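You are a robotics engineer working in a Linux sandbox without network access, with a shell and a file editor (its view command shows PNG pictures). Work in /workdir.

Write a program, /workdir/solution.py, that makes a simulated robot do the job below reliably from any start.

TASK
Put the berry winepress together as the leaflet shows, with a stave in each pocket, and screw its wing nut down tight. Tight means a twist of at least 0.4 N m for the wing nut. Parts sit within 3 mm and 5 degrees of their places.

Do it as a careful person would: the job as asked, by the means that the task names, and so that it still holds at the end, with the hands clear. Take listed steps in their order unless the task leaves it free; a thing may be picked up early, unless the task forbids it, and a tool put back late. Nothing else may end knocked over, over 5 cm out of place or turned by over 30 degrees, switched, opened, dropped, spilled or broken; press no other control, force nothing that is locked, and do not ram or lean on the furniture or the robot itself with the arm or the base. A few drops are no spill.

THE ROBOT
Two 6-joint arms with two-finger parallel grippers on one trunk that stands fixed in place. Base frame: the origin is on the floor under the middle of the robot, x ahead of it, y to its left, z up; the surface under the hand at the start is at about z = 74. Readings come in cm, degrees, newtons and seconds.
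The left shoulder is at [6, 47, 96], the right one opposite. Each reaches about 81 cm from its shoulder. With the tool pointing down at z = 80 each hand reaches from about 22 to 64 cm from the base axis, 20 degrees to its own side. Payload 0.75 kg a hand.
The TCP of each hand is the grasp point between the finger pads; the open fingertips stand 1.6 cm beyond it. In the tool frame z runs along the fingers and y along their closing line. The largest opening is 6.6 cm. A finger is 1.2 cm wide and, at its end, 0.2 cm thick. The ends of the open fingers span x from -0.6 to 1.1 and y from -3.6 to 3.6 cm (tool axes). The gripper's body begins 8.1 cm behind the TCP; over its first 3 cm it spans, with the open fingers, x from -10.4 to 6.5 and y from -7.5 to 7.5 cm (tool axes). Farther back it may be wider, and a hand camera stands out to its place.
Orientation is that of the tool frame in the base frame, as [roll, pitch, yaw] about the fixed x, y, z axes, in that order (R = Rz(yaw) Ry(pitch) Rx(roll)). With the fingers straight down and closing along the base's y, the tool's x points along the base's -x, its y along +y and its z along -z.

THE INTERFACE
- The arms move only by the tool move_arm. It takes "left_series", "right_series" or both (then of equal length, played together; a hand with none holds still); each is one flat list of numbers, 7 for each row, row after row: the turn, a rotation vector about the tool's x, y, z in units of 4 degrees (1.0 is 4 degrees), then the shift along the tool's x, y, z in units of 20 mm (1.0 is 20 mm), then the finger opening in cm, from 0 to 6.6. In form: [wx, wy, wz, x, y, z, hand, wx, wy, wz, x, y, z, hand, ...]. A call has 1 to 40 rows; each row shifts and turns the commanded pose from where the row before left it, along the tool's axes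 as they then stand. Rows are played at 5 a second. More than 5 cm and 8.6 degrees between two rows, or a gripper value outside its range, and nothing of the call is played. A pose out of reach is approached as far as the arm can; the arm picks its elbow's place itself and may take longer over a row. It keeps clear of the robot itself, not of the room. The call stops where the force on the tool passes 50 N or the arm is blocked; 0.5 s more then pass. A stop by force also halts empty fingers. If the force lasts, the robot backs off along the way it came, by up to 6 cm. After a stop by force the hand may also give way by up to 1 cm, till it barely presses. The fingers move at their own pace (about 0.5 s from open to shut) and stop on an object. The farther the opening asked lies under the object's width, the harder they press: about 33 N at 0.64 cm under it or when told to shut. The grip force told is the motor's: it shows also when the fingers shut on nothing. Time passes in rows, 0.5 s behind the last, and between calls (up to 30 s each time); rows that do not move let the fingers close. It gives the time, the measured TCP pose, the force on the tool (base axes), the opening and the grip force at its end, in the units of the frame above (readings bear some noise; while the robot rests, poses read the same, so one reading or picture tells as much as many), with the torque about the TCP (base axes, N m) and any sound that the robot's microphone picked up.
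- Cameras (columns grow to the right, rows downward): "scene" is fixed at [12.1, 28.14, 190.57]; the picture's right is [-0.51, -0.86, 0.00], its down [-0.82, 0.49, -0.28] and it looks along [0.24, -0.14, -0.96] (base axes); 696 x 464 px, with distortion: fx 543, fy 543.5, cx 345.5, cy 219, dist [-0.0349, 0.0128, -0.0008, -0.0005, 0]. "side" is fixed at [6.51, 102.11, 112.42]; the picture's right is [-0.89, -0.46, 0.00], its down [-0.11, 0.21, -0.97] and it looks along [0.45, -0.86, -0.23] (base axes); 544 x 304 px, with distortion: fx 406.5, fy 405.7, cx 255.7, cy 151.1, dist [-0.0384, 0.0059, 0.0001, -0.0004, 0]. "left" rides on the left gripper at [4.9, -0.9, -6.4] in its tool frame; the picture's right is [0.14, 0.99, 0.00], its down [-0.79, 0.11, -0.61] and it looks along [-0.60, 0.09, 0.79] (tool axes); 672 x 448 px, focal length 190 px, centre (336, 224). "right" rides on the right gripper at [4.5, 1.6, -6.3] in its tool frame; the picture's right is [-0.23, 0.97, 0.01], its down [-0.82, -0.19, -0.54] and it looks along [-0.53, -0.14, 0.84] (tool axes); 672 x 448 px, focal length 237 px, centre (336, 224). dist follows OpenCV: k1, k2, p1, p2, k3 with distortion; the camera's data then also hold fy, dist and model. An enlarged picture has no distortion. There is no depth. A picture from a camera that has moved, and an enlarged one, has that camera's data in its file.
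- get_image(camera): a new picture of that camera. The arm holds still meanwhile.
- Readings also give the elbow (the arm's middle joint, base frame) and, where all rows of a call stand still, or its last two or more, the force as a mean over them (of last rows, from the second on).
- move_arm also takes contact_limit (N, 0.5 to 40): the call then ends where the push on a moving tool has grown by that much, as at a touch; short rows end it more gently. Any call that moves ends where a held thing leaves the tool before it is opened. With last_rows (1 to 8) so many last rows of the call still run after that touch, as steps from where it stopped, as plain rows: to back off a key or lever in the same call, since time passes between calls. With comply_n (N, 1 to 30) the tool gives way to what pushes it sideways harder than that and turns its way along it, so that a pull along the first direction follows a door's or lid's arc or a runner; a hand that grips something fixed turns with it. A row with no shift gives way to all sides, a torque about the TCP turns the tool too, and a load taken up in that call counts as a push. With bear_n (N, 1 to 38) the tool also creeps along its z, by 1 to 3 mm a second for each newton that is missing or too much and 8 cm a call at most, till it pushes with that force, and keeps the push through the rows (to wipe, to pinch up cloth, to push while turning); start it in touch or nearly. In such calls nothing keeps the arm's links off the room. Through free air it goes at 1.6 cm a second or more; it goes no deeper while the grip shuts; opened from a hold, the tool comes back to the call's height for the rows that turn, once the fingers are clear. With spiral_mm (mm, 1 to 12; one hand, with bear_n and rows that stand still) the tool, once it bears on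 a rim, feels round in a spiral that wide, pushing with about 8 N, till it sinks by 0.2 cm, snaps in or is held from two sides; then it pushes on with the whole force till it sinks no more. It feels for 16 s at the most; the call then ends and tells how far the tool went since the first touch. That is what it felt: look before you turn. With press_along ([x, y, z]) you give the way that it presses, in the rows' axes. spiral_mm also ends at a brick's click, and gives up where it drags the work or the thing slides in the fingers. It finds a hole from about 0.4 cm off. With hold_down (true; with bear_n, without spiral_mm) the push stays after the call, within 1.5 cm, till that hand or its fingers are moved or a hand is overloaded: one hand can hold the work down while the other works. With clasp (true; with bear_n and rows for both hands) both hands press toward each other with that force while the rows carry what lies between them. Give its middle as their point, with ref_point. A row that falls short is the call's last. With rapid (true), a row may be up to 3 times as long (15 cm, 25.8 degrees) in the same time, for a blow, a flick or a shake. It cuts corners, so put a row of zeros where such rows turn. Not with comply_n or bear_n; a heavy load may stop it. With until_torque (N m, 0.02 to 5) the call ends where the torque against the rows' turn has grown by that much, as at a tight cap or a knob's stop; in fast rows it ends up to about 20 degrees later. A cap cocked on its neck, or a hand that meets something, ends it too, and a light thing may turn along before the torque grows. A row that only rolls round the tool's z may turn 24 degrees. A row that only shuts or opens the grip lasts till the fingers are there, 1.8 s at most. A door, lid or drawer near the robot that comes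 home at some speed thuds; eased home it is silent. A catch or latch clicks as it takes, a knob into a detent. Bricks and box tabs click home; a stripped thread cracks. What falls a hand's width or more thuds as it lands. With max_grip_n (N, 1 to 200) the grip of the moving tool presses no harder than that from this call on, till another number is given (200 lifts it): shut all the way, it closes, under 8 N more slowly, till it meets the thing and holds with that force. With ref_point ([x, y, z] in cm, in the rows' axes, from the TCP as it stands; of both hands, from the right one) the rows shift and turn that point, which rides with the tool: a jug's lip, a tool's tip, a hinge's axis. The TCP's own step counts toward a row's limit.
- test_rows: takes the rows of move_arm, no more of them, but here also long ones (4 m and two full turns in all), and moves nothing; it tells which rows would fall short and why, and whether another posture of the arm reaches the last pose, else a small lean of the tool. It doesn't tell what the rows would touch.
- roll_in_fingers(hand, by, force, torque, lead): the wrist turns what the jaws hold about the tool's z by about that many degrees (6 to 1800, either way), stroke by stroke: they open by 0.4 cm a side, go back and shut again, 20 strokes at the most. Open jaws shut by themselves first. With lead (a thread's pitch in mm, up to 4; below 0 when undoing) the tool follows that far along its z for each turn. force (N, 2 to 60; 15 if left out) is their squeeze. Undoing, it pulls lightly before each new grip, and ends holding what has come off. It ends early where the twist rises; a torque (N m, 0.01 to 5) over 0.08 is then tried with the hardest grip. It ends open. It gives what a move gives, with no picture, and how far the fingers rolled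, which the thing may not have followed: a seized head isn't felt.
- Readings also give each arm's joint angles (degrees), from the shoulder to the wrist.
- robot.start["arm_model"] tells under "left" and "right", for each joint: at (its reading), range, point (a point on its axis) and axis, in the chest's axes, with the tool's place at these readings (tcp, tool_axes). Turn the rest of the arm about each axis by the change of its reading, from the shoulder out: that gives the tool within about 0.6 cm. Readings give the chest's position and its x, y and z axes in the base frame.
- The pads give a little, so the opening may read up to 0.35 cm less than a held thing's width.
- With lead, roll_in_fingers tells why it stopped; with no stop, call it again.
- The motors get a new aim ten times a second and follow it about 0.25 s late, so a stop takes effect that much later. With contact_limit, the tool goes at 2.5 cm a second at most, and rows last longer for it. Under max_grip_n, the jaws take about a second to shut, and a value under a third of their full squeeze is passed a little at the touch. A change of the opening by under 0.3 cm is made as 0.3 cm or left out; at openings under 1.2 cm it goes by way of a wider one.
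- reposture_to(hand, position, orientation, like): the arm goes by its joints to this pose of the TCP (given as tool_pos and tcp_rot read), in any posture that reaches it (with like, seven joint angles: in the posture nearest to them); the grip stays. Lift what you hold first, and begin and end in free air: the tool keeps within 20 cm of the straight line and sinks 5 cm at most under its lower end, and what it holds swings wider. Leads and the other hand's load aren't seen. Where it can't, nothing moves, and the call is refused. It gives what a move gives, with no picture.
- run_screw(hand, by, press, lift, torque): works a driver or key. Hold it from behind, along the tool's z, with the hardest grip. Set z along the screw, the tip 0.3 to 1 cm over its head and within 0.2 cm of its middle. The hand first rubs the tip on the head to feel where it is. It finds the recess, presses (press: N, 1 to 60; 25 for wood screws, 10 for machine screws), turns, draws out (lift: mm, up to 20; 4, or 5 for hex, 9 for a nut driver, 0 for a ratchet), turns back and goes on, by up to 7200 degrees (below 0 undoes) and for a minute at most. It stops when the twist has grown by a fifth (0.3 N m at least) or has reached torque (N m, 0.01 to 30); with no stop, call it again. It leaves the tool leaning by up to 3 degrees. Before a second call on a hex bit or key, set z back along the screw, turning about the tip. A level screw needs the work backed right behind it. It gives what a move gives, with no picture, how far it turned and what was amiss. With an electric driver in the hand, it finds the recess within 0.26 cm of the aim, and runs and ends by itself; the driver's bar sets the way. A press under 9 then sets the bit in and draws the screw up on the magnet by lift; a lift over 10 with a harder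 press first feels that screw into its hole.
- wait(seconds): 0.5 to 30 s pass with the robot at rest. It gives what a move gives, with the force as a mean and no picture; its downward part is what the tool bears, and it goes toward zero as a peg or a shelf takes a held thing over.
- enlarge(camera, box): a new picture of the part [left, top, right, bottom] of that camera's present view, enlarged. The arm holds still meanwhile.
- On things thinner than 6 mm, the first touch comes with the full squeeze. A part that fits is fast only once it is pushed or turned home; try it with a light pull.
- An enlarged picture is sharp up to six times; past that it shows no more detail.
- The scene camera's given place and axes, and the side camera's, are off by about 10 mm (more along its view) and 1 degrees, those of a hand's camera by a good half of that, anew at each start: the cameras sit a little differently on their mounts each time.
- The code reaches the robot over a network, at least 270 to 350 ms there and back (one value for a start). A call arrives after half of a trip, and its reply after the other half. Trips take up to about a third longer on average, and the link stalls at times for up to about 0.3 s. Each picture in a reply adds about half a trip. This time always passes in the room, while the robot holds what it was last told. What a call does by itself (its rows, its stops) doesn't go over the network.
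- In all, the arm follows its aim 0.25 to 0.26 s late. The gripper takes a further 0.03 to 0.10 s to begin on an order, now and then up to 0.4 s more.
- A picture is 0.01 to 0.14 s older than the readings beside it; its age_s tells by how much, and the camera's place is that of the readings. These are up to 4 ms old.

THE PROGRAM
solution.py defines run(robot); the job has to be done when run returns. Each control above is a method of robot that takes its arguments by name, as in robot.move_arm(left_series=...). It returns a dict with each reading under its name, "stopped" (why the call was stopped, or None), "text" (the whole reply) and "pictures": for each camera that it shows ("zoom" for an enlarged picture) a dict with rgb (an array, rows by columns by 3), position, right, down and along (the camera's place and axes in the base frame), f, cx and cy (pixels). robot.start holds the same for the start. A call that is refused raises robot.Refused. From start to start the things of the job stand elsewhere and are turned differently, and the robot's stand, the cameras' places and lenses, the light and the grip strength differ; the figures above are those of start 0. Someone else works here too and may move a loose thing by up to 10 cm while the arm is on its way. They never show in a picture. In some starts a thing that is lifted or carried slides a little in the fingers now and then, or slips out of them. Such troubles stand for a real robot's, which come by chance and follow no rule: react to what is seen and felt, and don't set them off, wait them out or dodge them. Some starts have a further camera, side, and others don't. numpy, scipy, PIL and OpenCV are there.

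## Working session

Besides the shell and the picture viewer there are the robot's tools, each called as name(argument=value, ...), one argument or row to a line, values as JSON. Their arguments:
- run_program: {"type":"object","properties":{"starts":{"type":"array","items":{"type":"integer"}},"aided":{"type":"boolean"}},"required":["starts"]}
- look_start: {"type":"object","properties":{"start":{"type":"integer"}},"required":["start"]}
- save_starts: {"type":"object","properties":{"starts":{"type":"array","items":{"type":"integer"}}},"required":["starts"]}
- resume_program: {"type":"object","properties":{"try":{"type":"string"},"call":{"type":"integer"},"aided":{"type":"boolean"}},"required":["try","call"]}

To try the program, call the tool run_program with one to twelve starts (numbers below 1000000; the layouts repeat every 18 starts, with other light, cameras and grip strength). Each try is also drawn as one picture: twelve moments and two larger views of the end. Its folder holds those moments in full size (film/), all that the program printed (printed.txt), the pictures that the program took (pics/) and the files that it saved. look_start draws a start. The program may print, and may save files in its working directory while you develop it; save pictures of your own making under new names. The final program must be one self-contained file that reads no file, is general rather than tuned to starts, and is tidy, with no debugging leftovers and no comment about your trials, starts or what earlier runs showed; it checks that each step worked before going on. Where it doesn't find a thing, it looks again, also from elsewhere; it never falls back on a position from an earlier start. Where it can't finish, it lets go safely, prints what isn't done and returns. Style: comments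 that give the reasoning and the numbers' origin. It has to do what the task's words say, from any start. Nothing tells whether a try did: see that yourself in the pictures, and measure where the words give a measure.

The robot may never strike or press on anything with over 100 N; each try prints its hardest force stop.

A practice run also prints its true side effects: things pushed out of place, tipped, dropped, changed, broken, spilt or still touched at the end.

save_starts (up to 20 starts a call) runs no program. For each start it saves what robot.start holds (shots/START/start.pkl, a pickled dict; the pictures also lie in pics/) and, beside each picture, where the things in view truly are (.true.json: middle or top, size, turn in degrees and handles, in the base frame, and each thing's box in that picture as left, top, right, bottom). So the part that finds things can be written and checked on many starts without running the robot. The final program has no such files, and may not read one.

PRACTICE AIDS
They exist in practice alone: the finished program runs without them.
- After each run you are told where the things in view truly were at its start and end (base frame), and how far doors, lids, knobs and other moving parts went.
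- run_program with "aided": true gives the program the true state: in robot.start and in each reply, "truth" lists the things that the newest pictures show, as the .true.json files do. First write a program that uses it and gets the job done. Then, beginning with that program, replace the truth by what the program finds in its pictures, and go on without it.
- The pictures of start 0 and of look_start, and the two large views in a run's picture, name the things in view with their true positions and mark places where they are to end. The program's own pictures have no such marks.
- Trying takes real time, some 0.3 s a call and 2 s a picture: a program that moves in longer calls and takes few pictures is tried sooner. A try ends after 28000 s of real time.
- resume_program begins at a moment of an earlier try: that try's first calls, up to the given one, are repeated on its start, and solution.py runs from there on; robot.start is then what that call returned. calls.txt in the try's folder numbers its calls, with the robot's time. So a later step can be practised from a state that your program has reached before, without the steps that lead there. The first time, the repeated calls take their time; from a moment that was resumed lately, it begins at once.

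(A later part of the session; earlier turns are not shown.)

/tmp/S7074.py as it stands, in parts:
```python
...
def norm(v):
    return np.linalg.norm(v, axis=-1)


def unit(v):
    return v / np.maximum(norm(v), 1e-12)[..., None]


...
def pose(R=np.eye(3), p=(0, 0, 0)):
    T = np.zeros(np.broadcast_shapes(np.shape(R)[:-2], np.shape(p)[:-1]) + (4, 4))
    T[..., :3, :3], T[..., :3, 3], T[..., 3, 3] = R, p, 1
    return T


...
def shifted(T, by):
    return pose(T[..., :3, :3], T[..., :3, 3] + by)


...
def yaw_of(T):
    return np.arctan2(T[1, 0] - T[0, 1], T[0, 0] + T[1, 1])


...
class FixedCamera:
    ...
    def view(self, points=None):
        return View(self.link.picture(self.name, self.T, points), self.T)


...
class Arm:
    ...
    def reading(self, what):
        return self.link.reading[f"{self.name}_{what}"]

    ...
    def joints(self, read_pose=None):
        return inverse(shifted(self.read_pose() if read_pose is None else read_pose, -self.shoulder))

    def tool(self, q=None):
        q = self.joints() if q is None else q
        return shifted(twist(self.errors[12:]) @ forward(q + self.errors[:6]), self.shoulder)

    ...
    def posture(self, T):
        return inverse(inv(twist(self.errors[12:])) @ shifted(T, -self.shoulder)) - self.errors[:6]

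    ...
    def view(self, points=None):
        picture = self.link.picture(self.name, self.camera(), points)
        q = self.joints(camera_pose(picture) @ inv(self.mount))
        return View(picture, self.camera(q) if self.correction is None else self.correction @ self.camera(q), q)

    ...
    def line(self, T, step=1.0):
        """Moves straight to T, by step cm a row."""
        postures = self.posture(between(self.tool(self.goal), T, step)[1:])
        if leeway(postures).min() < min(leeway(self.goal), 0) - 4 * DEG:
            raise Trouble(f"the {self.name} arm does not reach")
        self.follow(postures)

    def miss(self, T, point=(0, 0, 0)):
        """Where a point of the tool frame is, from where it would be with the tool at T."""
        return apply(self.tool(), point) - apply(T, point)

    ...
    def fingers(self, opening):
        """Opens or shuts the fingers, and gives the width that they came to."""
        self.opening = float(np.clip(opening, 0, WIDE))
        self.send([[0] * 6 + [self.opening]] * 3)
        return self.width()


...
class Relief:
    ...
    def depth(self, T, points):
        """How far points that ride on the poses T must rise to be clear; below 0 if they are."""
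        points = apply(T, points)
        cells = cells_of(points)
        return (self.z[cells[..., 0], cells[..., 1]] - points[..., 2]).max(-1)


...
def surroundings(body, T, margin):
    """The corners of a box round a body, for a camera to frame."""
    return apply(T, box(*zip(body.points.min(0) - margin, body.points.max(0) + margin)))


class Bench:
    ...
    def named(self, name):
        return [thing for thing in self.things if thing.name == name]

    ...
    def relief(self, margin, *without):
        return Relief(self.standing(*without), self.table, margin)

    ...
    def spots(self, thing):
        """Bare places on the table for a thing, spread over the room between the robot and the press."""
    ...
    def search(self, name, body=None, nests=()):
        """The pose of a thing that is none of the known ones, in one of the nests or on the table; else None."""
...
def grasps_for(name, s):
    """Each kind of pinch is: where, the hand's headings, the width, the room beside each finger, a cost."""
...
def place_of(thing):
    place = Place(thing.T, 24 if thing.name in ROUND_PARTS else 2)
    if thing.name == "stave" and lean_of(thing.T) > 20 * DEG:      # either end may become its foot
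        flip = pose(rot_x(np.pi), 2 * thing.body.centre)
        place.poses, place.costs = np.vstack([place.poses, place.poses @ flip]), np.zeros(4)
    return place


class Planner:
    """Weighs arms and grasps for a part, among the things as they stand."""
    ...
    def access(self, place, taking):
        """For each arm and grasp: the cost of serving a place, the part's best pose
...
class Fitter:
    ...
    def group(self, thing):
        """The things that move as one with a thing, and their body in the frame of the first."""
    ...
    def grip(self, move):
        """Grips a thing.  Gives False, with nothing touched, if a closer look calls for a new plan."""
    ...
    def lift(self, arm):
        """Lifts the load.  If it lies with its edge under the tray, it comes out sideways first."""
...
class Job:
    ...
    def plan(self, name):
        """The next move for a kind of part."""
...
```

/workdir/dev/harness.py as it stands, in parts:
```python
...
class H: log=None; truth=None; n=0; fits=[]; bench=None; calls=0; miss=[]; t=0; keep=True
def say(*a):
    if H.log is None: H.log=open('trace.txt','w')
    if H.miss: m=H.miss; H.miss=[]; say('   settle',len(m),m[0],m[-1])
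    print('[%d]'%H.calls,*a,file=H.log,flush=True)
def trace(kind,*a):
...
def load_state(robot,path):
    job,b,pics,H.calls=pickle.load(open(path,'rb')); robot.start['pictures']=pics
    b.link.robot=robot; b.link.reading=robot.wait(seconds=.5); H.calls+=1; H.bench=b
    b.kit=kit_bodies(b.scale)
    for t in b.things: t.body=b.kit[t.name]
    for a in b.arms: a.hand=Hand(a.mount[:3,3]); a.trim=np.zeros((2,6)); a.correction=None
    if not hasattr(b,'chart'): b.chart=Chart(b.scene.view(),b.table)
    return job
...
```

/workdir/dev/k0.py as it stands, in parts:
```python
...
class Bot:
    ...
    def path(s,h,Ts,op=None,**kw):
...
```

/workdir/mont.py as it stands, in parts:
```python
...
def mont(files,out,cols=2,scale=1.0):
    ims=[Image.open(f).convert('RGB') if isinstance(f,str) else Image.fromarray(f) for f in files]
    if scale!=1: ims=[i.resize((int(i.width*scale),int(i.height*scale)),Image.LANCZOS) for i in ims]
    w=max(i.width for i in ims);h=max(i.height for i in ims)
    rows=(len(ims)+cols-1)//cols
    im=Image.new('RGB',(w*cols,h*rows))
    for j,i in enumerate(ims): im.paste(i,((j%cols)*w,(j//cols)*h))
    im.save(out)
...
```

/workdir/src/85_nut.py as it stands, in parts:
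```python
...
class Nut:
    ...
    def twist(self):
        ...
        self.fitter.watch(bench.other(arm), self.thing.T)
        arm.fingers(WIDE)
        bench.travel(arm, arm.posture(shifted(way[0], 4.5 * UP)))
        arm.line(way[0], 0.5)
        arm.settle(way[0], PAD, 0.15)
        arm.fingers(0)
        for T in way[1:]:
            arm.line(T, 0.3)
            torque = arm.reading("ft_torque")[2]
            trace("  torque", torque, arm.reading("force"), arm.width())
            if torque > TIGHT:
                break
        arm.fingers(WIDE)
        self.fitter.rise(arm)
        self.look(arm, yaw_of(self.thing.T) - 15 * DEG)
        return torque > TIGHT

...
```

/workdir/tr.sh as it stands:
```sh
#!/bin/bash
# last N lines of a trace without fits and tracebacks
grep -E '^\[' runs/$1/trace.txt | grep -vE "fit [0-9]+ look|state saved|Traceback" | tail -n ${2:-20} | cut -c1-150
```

View /tmp/a.png

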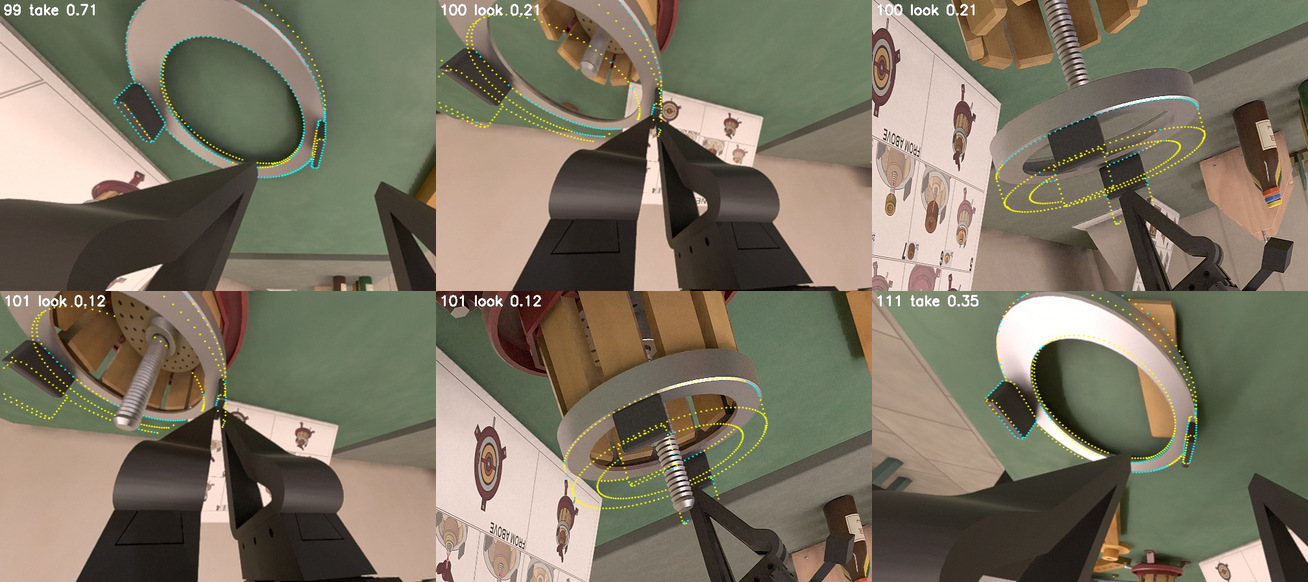

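```bash
cd /workdir && grep -E "examine|calibrated|leaflet" runs/038_start72/trace.txt | cut -c1-110 | head -30; ls runs/038_start72/states | sort -n | tail -8 | tr '\n' ' '; cat dev/t_plan.py | head -30
```

```text
[7] leaflet 0.85704076
[9]   fit 1 examine base 0.77 700 [57.17  9.61 70.9 ] yaw 2.3 lean 0.4 sd [0.08 0.04 0.17]
[62] calibrated [54.95  8.79 74.13] yaw 2.0 scale 0.9875 left 0.54 n 24
[64] leaflet 0.8541816
[66]   fit 27 examine ? 0.60 700 [35.01 -9.42 73.9 ] yaw 95.1 lean 0.1 sd [0.05 0.05 0.14]
[68]   fit 28 examine ? 0.75 682 [43.85 38.63 73.94] yaw 69.8 lean 0.1 sd [0.07 0.05 0.16]
[70]   fit 29 examine hoop 0.87 485 [36.04 15.01 73.98] yaw 108.5 lean 0.1 sd [0.04 0.07 0.23]
[72]   fit 30 examine pressing plate 0.80 252 [ 50.05 -14.41  74.02] yaw 0.0 lean 0.1 sd [0.09 0.06 0.24]
[74]   fit 31 examine drain disc 0.73 238 [57.42 51.34 73.84] yaw -0.0 lean 0.1 sd [0.12 0.12 0.31]
[76]   fit 32 examine spacer block 0.91 159 [ 43.05 -33.33  73.84] yaw 0.0 lean 0.1 sd [0.1  0.13 0.37]
[78]   fit 33 examine wing nut 0.91 179 [ 56.57 -30.03  74.03] yaw 53.2 lean 0.0 sd [0.05 0.23 0.46]
[80]   fit 34 examine thrust collar 0.93 122 [ 58.95 -19.06  73.84] yaw -0.0 lean 0.0 sd [0.3  0.18 0.78]
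[104]   fit 37 examine drain disc 0.15 214 [54.12  8.7  80.69] yaw 2.0 lean 0.0 sd [0.47 0.06 1.43]
[105]   fit 38 examine drain disc 0.71 241 [59.49 50.13 73.85] yaw 0.0 lean 0.1 sd [0.14 0.12 0.33]
401.pkl 429.pkl 460.pkl 462.pkl 464.pkl 466.pkl 468.pkl 470.pkl from harness import *
import harness; harness.say=lambda *a:None
def tag(m): return '%4.1f%s%d/%d%s'%(m.cost,m.arm.name[0],m.grasp.tag[0],m.grasp.tag[1],' r'[m.grasp.tag[2]]) if m.cost<999 else '  NONE  '
for s in map(int,sys.argv[1:]):
    _,b,_,_=pickle.load(open(f'/workdir/dev/states/{s}.pkl','rb')); J=Job(b); t0=time.time(); out=[]
    for name in STACK:
        while J.empty_seats(name):
            m=J.plan(name); out.append((name[:2] if name!='stave' else str(J.seats[name].index(m.place)) if m.place in J.seats[name] else 'relay')+':'+tag(m)); m.thing.T=m.place.T
    print(s,' '.join(out),'%.0fs'%(time.time()-t0),flush=True)
```

```bash
cd /workdir && cat > dev/t_72.py <<'E'
from harness import *
import harness; harness.say=lambda *a:None
_,b,_,_=pickle.load(open('/workdir/runs/038_start72/states/460.pkl','rb')); J=Job(b)
t=b.named('pressing plate')[0]; G=grasps_for(t.name,b.scale); P=Planner(b,t,b.arms,G)
src=P.access(place_of(t),True); dst=P.access(J.seats[t.name][0],False)
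print([g.tag[1:3] for g in G]); print(src.cost.round(1)); print(dst.cost.round(1)); print(dst.lift.round(1))
print((b.named('hoop')[0].T-J.seats['hoop'][0].T)[:3,3])
E
cd dev && python t_72.py
```

```text
[(0, 0), (0, 1), (12, 0), (12, 1), (24, 0), (24, 1), (33, 0), (33, 1), (41, 0), (41, 1), (48, 0), (48, 1), (55, 0), (55, 1), (63, 0), (63, 1), (72, 0), (72, 1)]
[[inf inf inf inf inf inf inf inf inf inf inf inf inf inf inf inf inf inf]
 [1.  1.  0.7 0.7 0.7 0.7 0.7 0.7 0.7 0.8 0.7 inf 0.8 inf 0.9 inf inf inf]]
[[inf inf inf inf 1.4 1.6 1.2 1.4 1.5 1.6 1.8 1.9 2.2 2.3 2.6 2.7 4.6 inf]
 [inf inf inf inf inf inf inf inf inf inf inf inf inf inf inf inf inf inf]]
[[ 0.   0.  10.5 10.5 10.5 10.5 10.5 10.5 10.5 10.5 10.5 10.5 10.5 10.5 10.5 10.5 10.5 10.5]
 [ 0.   0.   0.   0.   0.   0.   0.   0.   0.   0.   0.   0.   0.   0.   0.   0.   0.   0. ]]
[-0.16 -0.05 -0.03]
```

```bash
cd /workdir && cat >> dev/t_72.py <<'E'
print([s.T[:2,3] for s in b.spots(t)])
im=np.dstack([b.chart.bare*120,(b.relief(6.8).depth(pose(p=b.chart.places),[UP])<0)*200,(b.relief(.1).depth(pose(p=b.chart.places),[0.1*UP])>0)*255]).astype(np.uint8)
cv2.imwrite('/tmp/a.png',im[::-1,::-1,::-1])
E
cd dev && python t_72.py | tail -1
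```

```text
[array([31.9, 42.3]), array([ 34.3, -41.7]), array([ 46. , -42.6]), array([49.9, 23.7]), array([54.7, 37.5]), array([60.7, -6.3]), array([60.7, -6. ]), array([ 61. , -10.5])]
```

View /tmp/a.png

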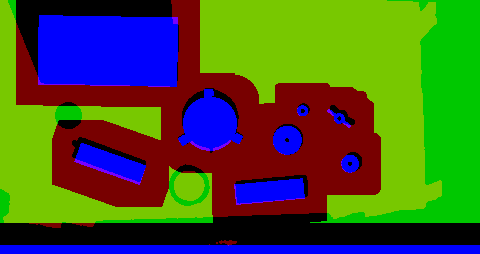

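```bash
cd /workdir && f(){ sed -n "/^\[$2\]/,/^\[$3\]/p" runs/038_start$1/trace.txt | grep -vE "state saved|anchor|settle" | cut -c1-125; echo; }; awk -F'[][]' '$2>=405 && $2<=462' runs/038_start29/trace.txt | grep -vE "state saved|anchor|settle|!!" | cut -c1-125; echo; awk -F'[][]' '$2>=143 && $2<=200' runs/038_start49/trace.txt | grep -vE "state saved|anchor|settle|!!|fit" | cut -c1-125
```

```text
[405]   gripped 2.2 2.31 [ 0.03 -0.03  0.1 ]
[407]   travel left crowding 0.1 (9, 27)
[410]   fit 94 look stave 0.67 166 [55.84  7.88 86.6 ] yaw -150.5 lean 0.6 sd [0.05 0.04 0.04]
[410]   slid [-0.    0.02 -0.05 -0.11  0.37  0.15] 0.67 [0.05 0.04 0.04]
[410]   over place: lift 9.3 fall 1.22
[415]   fit 95 look stave 0.59 96 [55.74  7.94 79.47] yaw -150.3 lean 0.4 sd [0.06 0.06 0.06]
[415]   slid [ 0.02  0.01  0.02 -0.17 -0.26  0.05] 0.59 [0.06 0.06 0.06]
[416]   down 1.08 [-0.01  0.03  1.13] [-1.9, 1.9, 4.4]
[418]   fit 96 look stave 0.56 70 [55.62  7.94 77.83] yaw -150.3 lean 0.2 sd [0.07 0.15 0.05]
[418]   slid [ 0.01 -0.01  0.01 -0.12  0.18 -0.2 ] 0.56 [0.07 0.15 0.05]
[424]   fit 97 look stave 0.67 93 [55.66  7.93 76.74] yaw -150.3 lean 0.3 sd [0.06 0.13 0.04]
[424]   sits [-0.03 -0.02  0.02  0.3   0.01  0.09]
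[424] PLAN hoop 0 7.1 left (180, 63, 0, 0.5, 0) 
[426]   fit 98 take hoop 0.79 428 [65.63 14.35 73.39] yaw 102.5 lean 0.1 sd [0.05 0.04 0.04]
[426]   moved by [ 0.02 -0.06 -0.03  0.    0.   -0.  ]
[431]   gripped 0.56 0.48 [ 0.1  -0.02  0.05]
[434] TROUBLE stopped in row 5 (left hand): the force on the tool passed its limit at 50 N (the readings are from after the s
[435] TROUBLE stopped in row 6 (left hand): the force on the tool passed its limit at 50 N (the readings are from after the s
[440]   fit 99 look hoop 0.66 641 [57.15 25.19 75.88] yaw 89.5 lean 2.5 sd [0.05 0.03 0.03]
[440]   slid [ 0.06  0.   -0.01  0.63 -0.37 -0.16] 0.66 [0.05 0.03 0.03]
[440]   over place: lift 4.0 fall 0.00
[450]   fit 100 look hoop 0.77 616 [57.51 25.31 73.47] yaw 89.8 lean 0.5 sd [0.06 0.03 0.03]
[450]   slid [ 0.06 -0.02 -0.04  0.12 -0.08 -0.  ] 0.77 [0.06 0.03 0.03]
[451]   down 0.15 [-0.14  0.02 -0.07] [-13.0, 1.6, 4.6]
[452]   down -0.09 [-0.03 -0.03 -0.04] [-15.2, 1.4, 8.6]
[453]   down -0.34 [ 0.05 -0.1  -0.03] [-14.2, 2.7, 10.9]
[454]   down -0.61 [ 0.1  -0.12 -0.04] [-18.1, 2.3, 11.7]
[455]   down -0.87 [ 0.28 -0.14 -0.03] [-15.8, 1.8, 14.7]
[458]   fit 101 look hoop 0.81 593 [57.79 25.22 73.42] yaw 90.5 lean 0.5 sd [0.05 0.03 0.03]
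[458]   slid [-0.02  0.01 -0.   -0.25  0.69  0.06] 0.81 [0.05 0.03 0.03]

[143]   slid [-0.05 -0.01  0.04 -0.49  0.32 -0.24] 0.79 [0.05 0.05 0.06]
[144]   down 1.22 [0.23 0.14 1.87] [11.1, 11.8, 9.0]
[145]   down -0.38 [0.43 0.34 1.84] [-8.0, -9.3, 14.0]
[148]   slid [-0.02  0.01 -0.04 -0.15  3.67 -0.22] 0.72 [0.05 0.06 0.07]
[153]   slid [ 0.05 -0.02  0.03 -0.18  0.1  -0.05] 0.76 [0.05 0.05 0.04]
[154]   down 1.22 [ 0.18 -0.02  1.89] [-0.8, -0.8, 6.7]
[155]   down -0.38 [0.52 0.26 1.91] [-11.2, -18.9, 15.2]
[158]   slid [-0.    0.01 -0.02  0.02  2.33 -0.08] 0.79 [0.05 0.05 0.05]
[163]   slid [ 0.    0.02 -0.01  0.31 -0.02  0.22] 0.72 [0.05 0.05 0.06]
[164]   down 1.22 [ 0.48 -0.15  1.91] [-1.9, -1.3, 7.3]
[165]   down -0.38 [0.96 0.12 1.93] [-4.2, -3.5, 11.5]
[168]   slid [-0.01  0.01  0.    0.28  2.23 -0.27] 0.77 [0.05 0.05 0.07]
[172]   slid [ 0.22  0.01 -0.29  1.    0.21  0.93] 0.74 [0.06 0.05 0.06]
[175]   down 1.22 [0.42 0.02 2.28] [-4.9, -13.4, 13.4]
[178]   slid [0.01 0.01 0.01 0.3  0.55 0.32] 0.68 [0.06 0.06 0.06]
[178] TROUBLE the stave does not go in
[184]   slid [-0.39 -0.08  0.25 -0.64 -1.4  -0.26] 0.77 [0.18 0.04 0.06]
[187]   slid [-0.04 -0.02  0.05 -0.7   0.83 -0.41] 0.92 [0.19 0.04 0.07]
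[187]   over place: lift 4.0 fall 0.00
[191]   slid [-0.06  0.01  0.1  -0.72 -0.47 -0.36] 0.82 [0.21 0.04 0.07]
[193]   down -0.19 [-0.08  0.07  0.07] [-10.2, 0.6, 10.3]
[194]   down -0.56 [0.01 0.06 0.07] [-11.9, 0.5, 15.0]
[195]   down -0.94 [0.19 0.16 0.04] [-14.5, 2.1, 20.3]
[198]   slid [-0.05  0.    0.01 -0.33  0.34  0.77] 0.81 [0.2  0.04 0.07]
```

```bash
cd /workdir && awk -F'[][]' '$2>=112 && $2<=153' runs/038_start49/trace.txt | grep -vE "state saved|!!|slid" | cut -c1-125; grep -E "calibrated" -A2 runs/038_start49/trace.txt | cut -c1-170; grep "sits" runs/038_start49/trace.txt | head -12 | cut -c1-70;  awk -F'[][]' '$2>=200 && $2<=250' runs/038_start49/trace.txt | grep -E "PLAN|down"| cut -c1-125; echo; awk -F'[][]' '$2>=431 && $2<=436' runs/038_start29/trace.txt | grep -v TROUBLE| sed -E "s/\(the readings.*one'//" |cut -c1-220
```

```text
[112]   down 0.13 [-0.06 -0.06  0.15] [3.7, -4.5, 4.5]
[114]   fit 39 look drain disc 0.66 354 [55.73  9.65 79.43] yaw -7.6 lean 0.4 sd [0.04 0.04 0.04]
[120]   fit 40 look drain disc 0.82 361 [55.76  9.67 79.29] yaw -7.5 lean 0.8 sd [0.03 0.04 0.04]
[120]   sits [-0.04 -0.01 -0.01  0.7  -0.41 -0.  ]
[120] PLAN stave 8 10.0 right (0, 55, 0, 1.0, 0) 
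[124]   fit 41 anchor base 0.69 700 [55.81  9.71 73.41] yaw 7.5 lean 0.0 sd [0.07 0.1  0.07]
[126]   fit 42 take ? 0.68 578 [ 41.12 -15.09  73.36] yaw 88.3 lean 0.1 sd [0.09 0.04 0.06]
[126]   moved by [-0.19  0.16  0.01 -0.    0.   -0.  ]
[133]    settle 5 [-0.16  0.02  0.43] [ 0.04 -0.09 -0.13]
[133]   gripped 0.84 0.95 [ 0.04 -0.09 -0.13]
[139]   fit 43 look stave 0.76 136 [59.74  6.27 86.66] yaw 40.0 lean 1.5 sd [0.05 0.05 0.05]
[139]   over place: lift 8.7 fall 0.00
[143]    settle 2 [-0.07 -0.01  0.09] [0.02 0.05 0.18]
[143]   fit 44 look stave 0.79 175 [59.48  5.91 80.  ] yaw 41.3 lean 0.3 sd [0.05 0.05 0.06]
[144]   down 1.22 [0.23 0.14 1.87] [11.1, 11.8, 9.0]
[145]   down -0.38 [0.43 0.34 1.84] [-8.0, -9.3, 14.0]
[148]   fit 45 look stave 0.72 130 [59.21  5.72 79.12] yaw 40.9 lean 3.3 sd [0.05 0.06 0.07]
[153]    settle 3 [-0.17 -0.05 -0.64] [0.   0.09 0.2 ]
[153]   fit 46 look stave 0.76 136 [59.45  5.91 79.93] yaw 40.8 lean 0.2 sd [0.05 0.05 0.04]
[62] calibrated [55.8   9.68 73.35] yaw 7.5 scale 1.0598 left 0.71 n 24
[62]     [-0.54  0.34  0.22  0.31 -1.18  2.23] [-0.23  0.17 -0.82] [0.16 0.35 0.09] [-0.04 -0.04  0.02] [-0.   -0.45 -0.13]
[62]     [-0.04  0.1  -0.09 -1.55  2.68 -1.02] [ 0.2   0.35 -0.36] [-0.41  0.46 -0.04] [ 0.04  0.04 -0.02] [ 0.07 -0.08 -0.01]
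[120]   sits [-0.04 -0.01 -0.01  0.7  -0.41 -0.  ]
[204]   sits [-0.02  0.    0.07  0.03 -0.11 -0.17]
[236]   sits [-0.03  0.08  0.01  0.56  0.19  1.88]
[265]   sits [ 0.   -0.01  0.02 -0.09 -0.15  0.48]
[294]   sits [-0.01  0.08  0.03 -0.14  0.35  0.97]
[329]   sits [-0.04  0.04 -0.03 -0.21 -0.13 -0.23]
[358]   sits [-0.   -0.02 -0.02 -0.07  0.05  0.14]
[387]   sits [ 0.04  0.02 -0.02 -0.65 -0.04 -0.82]
[415]   sits [-0.03  0.04 -0.03  0.12 -0.17 -0.26]
[443]   sits [-0.02  0.   -0.02  0.05 -0.03 -0.05]
[484]   sits [-0.    0.06  0.01 -0.08 -0.17 -0.29]
[540]   sits [-0.    0.1   0.01 -0.4  -0.06  0.33]
[205] PLAN stave 8 9.4 right (0, 55, 0, 1.0, 0) 
[226]   down 1.22 [0.15 0.06 1.93] [-3.7, -4.2, 8.8]
[227]   down -0.38 [0.63 0.46 1.96] [-2.6, -0.9, 12.9]
[236] PLAN stave 7 7.2 right (0, 63, 0, 1.0, 0) 

[431]    settle 3 [-0.08 -0.05  0.25] [-0.06 -0.01  0.06]
[431]   gripped 0.56 0.48 [ 0.1  -0.02  0.05]
[434] !! move_arm ['stops so far: 1, the hardest at 50 N', 'stopped in row 5 (left hand): the force on the tool passed its limit at 50 N ] [[-12.2, 4.3, 2.2], [-0.1, 2.5, 0.7]]
[435] !! move_arm ['stops so far: 2, the hardest at 50 N', 'stopped in row 6 (left hand): the force on the tool passed its limit at 50 N ] [[-16.0, 4.8, 3.3], [0.3, 2.9, 0.7]]
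```

```bash
cd /workdir && cat > dev/t_72.py <<'E'
from harness import *
import harness; harness.say=lambda *a:None
def show(run,n,name):
    _,b,_,_=pickle.load(open(f'/workdir/runs/{run}/states/{n}.pkl','rb')); J=Job(b)
    m=J.plan(name); a=m.arm; T=m.pose@m.grasp.T
    print(a.name,m.grasp.tag,T[:3,3],m.lift)
    for z in (0,2,m.lift,m.lift+4): print(a.posture(shifted(T,z*UP))/DEG)
    acc=Planner(b,m.thing,[a],[m.grasp]).access(m.place,False); T=acc.pose[0,0]@m.grasp.T; print(T[:3,3],acc.lift)
    for z in (0,acc.lift[0,0]): print(a.posture(shifted(T,z*UP))/DEG)
    print([(t.name,t.T[:3,3],round(yaw_of(t.T)/DEG)) for t in b.things if t.name in('leaflet','rack','base')])
show('038_start29',424,'hoop')
E
cd dev && python t_72.py; cd ..;  awk -F'[][]' '$2>=578 && $2<=600' runs/038_start46/trace.txt | grep -vE "state saved|!!|slid" | cut -c1-125; grep PLAN runs/038_start46/trace.txt | tail -5 | cut -c1-80; echo; awk -F'[][]' '$2>=484 && $2<=520' runs/038_start49/trace.txt | grep -vE "state saved|!!|slid|fit" | cut -c1-125
```

```text
left (180, 63, 0, 0.5, 0) [59.99 13.71 76.77] 12.613378260814434
[-16.81  61.9   67.46 -86.2   50.86 118.87]
[-16.81  59.11  68.82 -85.04  51.   117.03]
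[-16.81  46.52  71.01 -76.92  52.86 103.97]
[-16.81  42.84  69.7  -73.34  54.25  97.99]
[56.76 -1.77 86.53] [[7.69]]
[-53.99  60.03  49.9   69.95  44.86 -92.63]
[-53.98  53.73  47.14  61.96  48.37 -81.08]
[('leaflet', array([79.  , 32.7 , 73.41]), 3), ('base', array([58.02,  3.7 , 73.41]), -6), ('rack', array([ 48.21, -21.79,  73.49]), 104), ('rack', array([44.54, 21.19, 73.39]), 83)]
[581]   fit 126 look thrust collar 0.72 175 [55.2  -1.83 87.98] yaw 22.3 lean 0.1 sd [0.04 0.04 0.04]
[581]   sits [ 0.09  0.01  0.   -0.06 -0.03  0.  ]
[581] PLAN wing nut 0 6.2 right (0, 33, 1, 2.9, 0) 
[584]   fit 127 take wing nut 0.82 190 [ 38.95 -42.38  75.04] yaw -178.8 lean 0.0 sd [0.04 0.04 0.07]
[584]   moved by [0.03 0.13 0.   0.   0.   0.  ]
[588]    settle 2 [ 0.08 -0.05  0.04] [0.03 0.01 0.02]
[588]   gripped 2.78 2.85 [0.02 0.   0.  ]
[593]   fit 128 look wing nut 0.64 271 [55.08 -1.83 93.28] yaw 22.4 lean 0.6 sd [0.04 0.05 0.04]
[593]   over place: lift 4.0 fall 0.00
[593] TROUBLE the right arm does not reach
[597]   fit 129 look wing nut 0.55 283 [ 46.73 -39.95  78.97] yaw -90.0 lean 0.2 sd [0.05 0.04 0.04]
[597]   over place: lift 4.0 fall 0.00
[488] PLAN pressing plate 0 3.5 right (0, 41, 0, 3.4, 0) 
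[518] PLAN spacer block 0 3.1 left (0, 41, 0, 4.9, 0) 
[552] PLAN thrust collar 0 2.6 right (0, 41, 0, 3.0, 0) 
[581] PLAN wing nut 0 6.2 right (0, 33, 1, 2.9, 0) 
[614] PLAN wing nut 0 2.2 right (0, 41, 0, 2.9, 0) 

[484]   sits [-0.    0.06  0.01 -0.08 -0.17 -0.29]
[484] PLAN stave 9 9.6 left (90, 48, 0, 2.5, 1) 
[490]   moved by [-0.01  0.07 -0.05  0.   -0.    0.  ]
[496]    settle 4 [ 0.   -0.07  0.36] [-0.03 -0.09 -0.02]
[496]   gripped 2.42 2.54 [ 0.03 -0.08  0.01]
[498]   travel left crowding 0.0 (9, 20)
[501]   over place: lift 10.1 fall 1.54
[506]    settle 3 [0.09 0.13 0.4 ] [0.07 0.04 0.22]
[512]   down 1.36 [ 0.18 -0.03  2.06] [-6.0, 3.2, 7.4]
[513]   down 0.83 [ 0.26 -0.09  2.02] [0.0, -2.2, 11.0]
[516] TROUBLE the left arm does not reach
```

```bash
cd /workdir && cat > solution.py <<'E'
import sys; sys.path.insert(0,'/workdir/dev')
from harness import *
@guarded
def run(robot):
    load_state(robot,'/workdir/runs/038_start29/states/424.pkl'); J=Job(H.bench); b=H.bench
    m=J.plan('hoop'); J.fitter.grip(m); a=m.arm; J.fitter.rise=lambda a:None
    T0=a.tool(); J.fitter.lift(a); T=a.tool(a.goal); say((T-T0)[:3,3]); ims=[]
    for z in range(0,6):
        try: a.line(shifted(T,z*UP))
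        except Trouble as e: say('stop')
        say(z,a.miss(shifted(T,z*UP)),a.reading('force'),(a.joints()-a.goal)/DEG)
        if z in(0,3): ims+=[b.scene.view(surroundings(a.load.body,a.tool()@a.hold,12)).rgb, a.view().rgb]
    mont(ims,'/tmp/a.png',2,.7)
E
```

```text
(no output)
```

resume_program(
  try="038_start29",
  call=424,
)

```text
start 29: the program ran to its end; ended at 1016 s after 21 calls; force stops 3, the hardest at 50 N; side effects: hb hoop is still touched; picture: runs/039_start29/film.png
truly, at the start (base frame, cm): stave middle [45.7, 29.0, 77.9], turned 84.0 degrees; stave middle [45.2, 25.2, 77.9], turned 83.0 degrees; stave middle [44.8, 21.4, 77.9], turned 83.0 degrees; stave middle [44.3, 17.5, 77.9], turned 83.0 degrees; stave middle [43.9, 13.7, 77.9], turned 83.0 degrees; stave middle [47.2, -13.8, 77.9], turned 105.0 degrees; stave middle [48.2, -17.5, 77.9], turned 105.0 degrees; stave middle [49.2, -21.2, 77.9], turned 105.0 degrees; stave middle [50.1, -25.0, 77.9], turned 105.0 degrees; stave middle [51.1, -28.7, 77.9], turned 105.0 degrees; drain disc middle [63.3, -23.1, 74.2], turned 29.0 degrees; pressing plate middle [41.2, 4.1, 75.0], turned -127.0 degrees; spacer block middle [56.4, 45.7, 74.6], turned 59.0 degrees; thrust collar middle [49.7, -43.1, 73.9], turned 162.0 degrees; hoop middle [65.7, 14.7, 75.0], turned -167.0 degrees; wing nut middle [42.4, -39.3, 74.9], turned -116.0 degrees
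truly, at the end (base frame, cm): stave middle [54.9, 0.4, 80.4], turned 138.0 degrees; stave middle [61.4, 7.6, 80.4], turned 138.0 degrees; stave middle [58.7, 8.8, 80.4], turned 174.0 degrees; stave middle [53.5, 3.0, 80.4], turned 102.0 degrees; stave middle [55.8, 8.2, 80.4], turned 30.0 degrees; stave middle [62.9, 5.0, 80.4], turned 102.0 degrees; stave middle [60.6, -0.1, 80.4], turned 30.0 degrees; stave middle [53.8, 6.0, 80.4], turned -114.0 degrees; stave middle [57.7, -0.7, 80.4], turned -6.0 degrees; stave middle [62.5, 2.1, 80.4], turned 66.0 degrees; drain disc middle [58.2, 4.1, 79.6], turned -7.0 degrees; pressing plate middle [41.2, 4.1, 75.0], turned -127.0 degrees; spacer block middle [56.4, 45.7, 74.6], turned 59.0 degrees; thrust collar middle [49.7, -43.1, 73.9], turned 162.0 degrees; hoop middle [64.9, 16.0, 75.5], turned -167.0 degrees; wing nut middle [42.4, -39.3, 74.9], turned -116.0 degrees
```

```bash
cd /workdir && ./tr.sh 039_start29 10
```

```text
[440] 2 [-0.83  0.34 -3.49] [36.2, -11.6, -28.8] [ 0.07  3.31 -0.11  0.07 -0.08  0.18]
[441] !! move_arm ['stopped in row 3 (left hand): the force on the tool passed its limit at 50 N (the readings are from after the stop); the commanded
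[441] stop
[441] 3 [-1.06  0.43 -4.51] [-7.6, 2.9, 2.3] [0. 0. 0. 0. 0. 0.]
[444] !! move_arm ['stopped in row 8 (left hand): the force on the tool passed its limit at 50 N (the readings are from after the stop); the commanded
[444] stop
[444] 4 [-1.14  0.4  -5.39] [-9.1, 2.4, 0.6] [0. 0. 0. 0. 0. 0.]
[445] !! move_arm ['stopped in row 7 (left hand): the force on the tool passed its limit at 50 N (the readings are from after the stop); the commanded
[445] stop
[445] 5 [-1.25  0.44 -6.21] [-13.7, 3.2, 1.8] [0. 0. 0. 0. 0. 0.]
```

View /tmp/a.png

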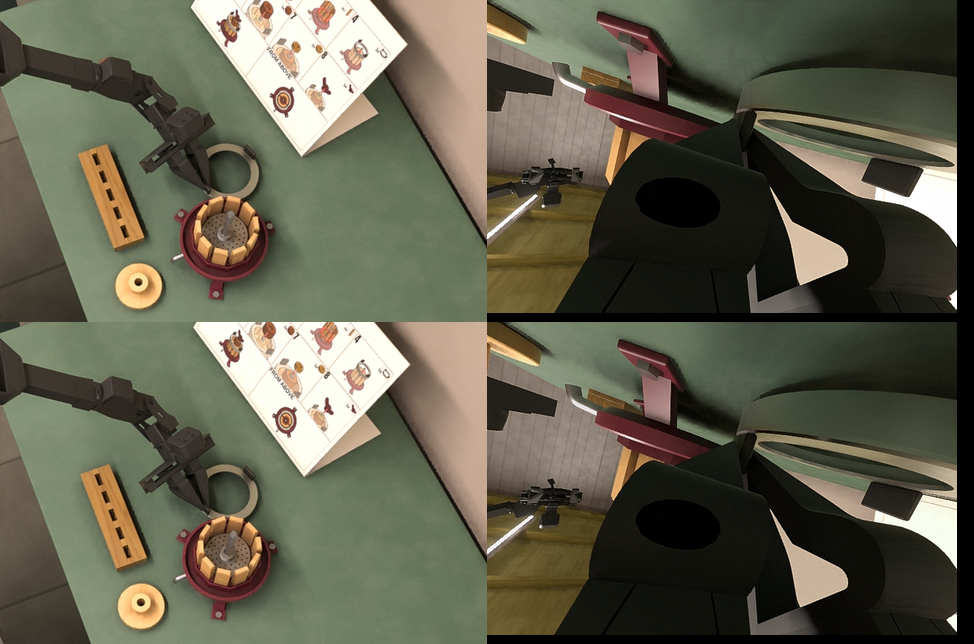

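```bash
cd /workdir && ./tr.sh 039_start29 14 | head -5; cat > solution.py <<'E'
import sys; sys.path.insert(0,'/workdir/dev')
from harness import *
@guarded
def run(robot):
    load_state(robot,'/workdir/runs/038_start29/states/424.pkl'); J=Job(H.bench); b=H.bench
    m=J.plan('hoop'); J.fitter.grip(m); a=m.arm
    def rep(t): say(t,a.joints()[1]/DEG,(a.joints()-a.goal)/DEG,a.reading('force'),a.reading('ft_torque'))
    T=shifted(a.tool(a.goal),2*unit((m.thing.T-b.base.T)[:3,3])+.15*UP); rep('grip')
    a.line(T,.3); rep('side')
    for z in range(1,7):
        try: a.line(shifted(T,z*UP))
        except Trouble as e: say('stop')
        rep(z)
    a.fingers(3)
E
```

```text
[433]   gripped 0.56 0.48 [-0.03 -0.02  0.06]
[435] [0.63 0.86 2.09]
[436] 0 [-0.47  0.25 -1.57] [-3.7, 0.8, -12.4] [ 0.05  1.21  0.3   0.39 -0.19 -0.32]
[439] 1 [-0.71  0.34 -2.54] [21.3, -6.2, -21.2] [ 0.08  2.15  0.34  0.13 -0.16 -0.21]
[440] 2 [-0.83  0.34 -3.49] [36.2, -11.6, -28.8] [ 0.07  3.31 -0.11  0.07 -0.08  0.18]
```

resume_program(
  try="038_start29",
  call=424,
)

```text
start 29: the program ran to its end; ended at 1013 s after 17 calls; force stops 2, the hardest at 50 N; side effects: the hand isn't clear of hb hoop; picture: runs/040_start29/film.png
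truly, at the start (base frame, cm): stave middle [45.7, 29.0, 77.9], turned 84.0 degrees; stave middle [45.2, 25.2, 77.9], turned 83.0 degrees; stave middle [44.8, 21.4, 77.9], turned 83.0 degrees; stave middle [44.3, 17.5, 77.9], turned 83.0 degrees; stave middle [43.9, 13.7, 77.9], turned 83.0 degrees; stave middle [47.2, -13.8, 77.9], turned 105.0 degrees; stave middle [48.2, -17.5, 77.9], turned 105.0 degrees; stave middle [49.2, -21.2, 77.9], turned 105.0 degrees; stave middle [50.1, -25.0, 77.9], turned 105.0 degrees; stave middle [51.1, -28.7, 77.9], turned 105.0 degrees; drain disc middle [63.3, -23.1, 74.2], turned 29.0 degrees; pressing plate middle [41.2, 4.1, 75.0], turned -127.0 degrees; spacer block middle [56.4, 45.7, 74.6], turned 59.0 degrees; thrust collar middle [49.7, -43.1, 73.9], turned 162.0 degrees; hoop middle [65.7, 14.7, 75.0], turned -167.0 degrees; wing nut middle [42.4, -39.3, 74.9], turned -116.0 degrees
truly, at the end (base frame, cm): stave middle [54.9, 0.4, 80.4], turned 138.0 degrees; stave middle [61.4, 7.6, 80.4], turned 138.0 degrees; stave middle [58.7, 8.8, 80.4], turned 174.0 degrees; stave middle [53.5, 3.0, 80.4], turned 102.0 degrees; stave middle [55.8, 8.2, 80.4], turned 30.0 degrees; stave middle [62.9, 5.0, 80.4], turned 102.0 degrees; stave middle [60.6, -0.1, 80.4], turned 30.0 degrees; stave middle [53.8, 6.0, 80.4], turned -114.0 degrees; stave middle [57.7, -0.7, 80.4], turned -6.0 degrees; stave middle [62.5, 2.1, 80.4], turned 66.0 degrees; drain disc middle [58.2, 4.1, 79.6], turned -7.0 degrees; pressing plate middle [41.2, 4.1, 75.0], turned -127.0 degrees; spacer block middle [56.4, 45.7, 74.6], turned 59.0 degrees; thrust collar middle [49.7, -43.1, 73.9], turned 162.0 degrees; hoop middle [65.3, 16.7, 75.0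], turned -167.0 degrees; wing nut middle [42.4, -39.3, 74.9], turned -116.0 degrees
```

```bash
cd /workdir && ./tr.sh 040_start29 12 | grep -v '!!'
```

```text
[433] grip 62.05061542651824 [-0.04 -0.02  0.08 -0.38 -0.02  0.07] [-7.3, 3.3, 6.0] [0.14, 0.22, -0.23]
[434] side 63.16210167123542 [-0.42  0.12 -0.12  0.15  0.02 -0.44] [-20.8, 2.5, 6.9] [-0.03, -0.11, 0.28]
[435] 1 62.378552779107274 [-0.08  0.74  0.25  0.1  -0.06  0.13] [22.4, -7.2, -16.6] [-0.09, -0.01, 0.02]
[436] 2 61.66710891724596 [ 0.04  1.4   0.13  0.55 -0.09 -0.69] [13.5, -5.4, -15.9] [0.1, 0.03, 0.36]
[437] 3 61.07601947645574 [ 0.05  2.15  0.38  0.08 -0.28 -0.24] [31.1, -9.3, -24.7] [0.07, 0.05, 0.3]
[438] 4 60.530991702489864 [-0.    2.91  0.65 -0.06 -0.45  0.36] [37.2, -9.9, -28.0] [0.17, -0.14, 0.15]
[439] stop
[439] 5 60.47620111586456 [0. 0. 0. 0. 0. 0.] [-8.3, 1.9, 1.5] [-0.13, -0.06, 0.12]
[440] stop
[440] 6 60.158878596407995 [0. 0. 0. 0. 0. 0.] [-8.8, 2.4, 2.0] [-0.09, -0.06, 0.15]
```

```bash
cd /workdir && cat > dev/sits.py <<'E'
import glob,re,sys,numpy as np,collections
np.set_printoptions(precision=2,suppress=True)
D=collections.defaultdict(list); S=collections.defaultdict(list)
for f in sorted(sum((glob.glob(f'/workdir/runs/{a}*/trace.txt') for a in sys.argv[1:]),[])):
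    h=[]
    for l in open(f):
        m=re.search(r'fit \d+ (look|take) (.*?) (\d\.\d\d) ',l)
        if m: name=m.group(2); S[m.group(1),name].append(float(m.group(3)))
        m=re.search(r'sits \[(.*?)\]',l)
        if m:
            v=np.array(m.group(1).split(),float); D[name].append(np.linalg.norm(v[:3]))
            if name=='hoop': h.append('%.2f/%.2f/%.1f/%.1f'%(np.hypot(*v[:2]),v[2],np.hypot(*v[3:5]),v[5]))
    print(f[14:25],*h)
for k,v in D.items(): print(k,len(v),np.sort(v)[-5:])
for k,v in S.items():
    if min(v)<.45: print(k,len(v),np.sort(v)[:5])
E
python dev/sits.py 038
```

```text
038_start23 0.13/0.15/1.8/-0.6 0.01/-0.01/0.2/0.1
038_start29 0.07/-0.01/0.1/0.6 0.16/-0.06/0.2/0.4 0.07/0.09/0.3/-0.1
038_start32 0.06/-0.02/0.6/0.2 0.00/0.02/0.0/0.1
038_start33 0.17/0.02/0.9/-0.0 0.02/-0.00/0.1/0.1
038_start34 0.22/0.13/2.3/-0.1 0.04/-0.00/0.0/-0.0 0.05/0.00/0.6/0.4 0.02/0.07/0.1/0.0
038_start38 0.12/-0.06/0.2/-0.8 0.02/0.08/0.2/-0.1 0.05/0.03/0.0/0.1
038_start39 0.12/-0.00/1.2/0.2 0.08/0.02/0.3/0.0
038_start44 0.14/-0.06/0.1/1.8 0.04/0.00/0.1/0.1
038_start46 0.37/0.33/2.5/0.6 0.00/0.02/0.1/-0.1 0.33/0.10/1.7/1.3 0.02/0.01/0.0/-0.0 0.12/0.03/0.6/-0.1 0.01/-0.02/0.1/0.1
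038_start49 0.05/-0.07/0.1/0.2 0.04/0.02/0.0/-0.2
038_start55 0.26/0.49/2.7/-0.1 0.04/0.02/0.2/-0.1 0.27/0.31/3.6/-0.2 0.03/-0.01/0.5/0.1 0.24/-0.01/0.3/0.7 0.02/0.01/0.2/-0.2 0.14/-0.03/0.0/0.8 0.01/0.01/0.1/0.3
038_start72 0.16/-0.03/0.6/-2.0
drain disc 12 [0.09 0.09 0.09 0.11 0.12]
stave 122 [0.08 0.09 0.09 0.1  0.11]
hoop 37 [0.26 0.35 0.41 0.5  0.56]
pressing plate 11 [0.09 0.1  0.1  0.12 0.14]
spacer block 11 [0.07 0.08 0.09 0.09 0.1 ]
thrust collar 12 [0.06 0.07 0.09 0.09 0.1 ]
wing nut 12 [0.21 0.24 0.27 0.3  0.33]
('take', '?') 120 [0.39 0.41 0.47 0.47 0.49]
('look', 'stave') 533 [0.26 0.29 0.31 0.43 0.46]
('take', 'hoop') 16 [0.03 0.35 0.7  0.71 0.72]
('look', 'hoop') 83 [0.12 0.17 0.21 0.48 0.49]
('take', 'pressing plate') 14 [0.   0.   0.77 0.77 0.77]
('look', 'spacer block') 46 [0.35 0.41 0.46 0.48 0.49]
('take', 'thrust collar') 13 [0.   0.59 0.62 0.71 0.79]
('look', 'thrust collar') 49 [0.28 0.35 0.39 0.39 0.39]
('look', 'wing nut') 209 [0.27 0.29 0.31 0.33 0.33]
```

```bash
cd /workdir && for p in 017_start1:442 034_start25:557 036_start31:470 038_start34:489 038_start72:95; do r=${p%:*}; n=${p#*:}; echo $r $(grep -B6 "^\[$n\] !!" runs/$r/trace.txt | grep gripped | cut -c1-6) $(awk -v n=$n '$1>=n-5 && $1<=n {printf "%s:%s ",$1,$2}' runs/$r/calls.txt) $(grep "^\[$n\] !!" runs/$r/trace.txt | grep -o "row [0-9]*"); done; grep -E "(take|examine) pressing" runs/038_start34/trace.txt | cut -c1-90
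```

```text
017_start1 [438] 437:1012.9 438:1014.5 439:1016.7 440:1018.3 441:1019.5 442:1022.1 row 7 row 7
034_start25 [554] 552:1235.7 553:1236.9 554:1238.8 555:1240.9 556:1242.2 557:1244.6 row 5 row 5
036_start31 [468] 465:1020.4 466:1022.6 467:1023.8 468:1025.5 469:1027.5 470:1028.7 row 1
038_start34 [488] 484:1140.1 485:1141.3 486:1143.4 487:1144.7 488:1146.3 489:1149.4 row 7
038_start72 [92] 90:257.5 91:258.8 92:260.4 93:262.6 94:263.9 95:266.8 row 8
[73]   fit 30 examine pressing plate 0.89 275 [64.79 37.03 74.48] yaw 0.0 lean 0.1 sd [0.2
[482]   fit 110 take pressing plate 0.81 201 [64.65 37.13 74.53] yaw -60.0 lean 0.0 sd [0.
[498]   fit 111 examine pressing plate 0.32 176 [51.75 -1.14 82.62] yaw -13.3 lean 0.0 sd 
[499]   fit 112 examine pressing plate 0.90 275 [64.58 37.01 74.48] yaw -0.0 lean 0.1 sd [
[505]   fit 114 take pressing plate 0.00 196 [64.65 37.26 74.51] yaw -60.0 lean 0.0 sd [0.
[510]   fit 115 examine pressing plate 0.90 275 [67.36 46.43 74.45] yaw 0.0 lean 0.1 sd [0
[518]   fit 117 take pressing plate 0.81 194 [67.11 46.54 74.52] yaw -45.0 lean 0.0 sd [0.
```

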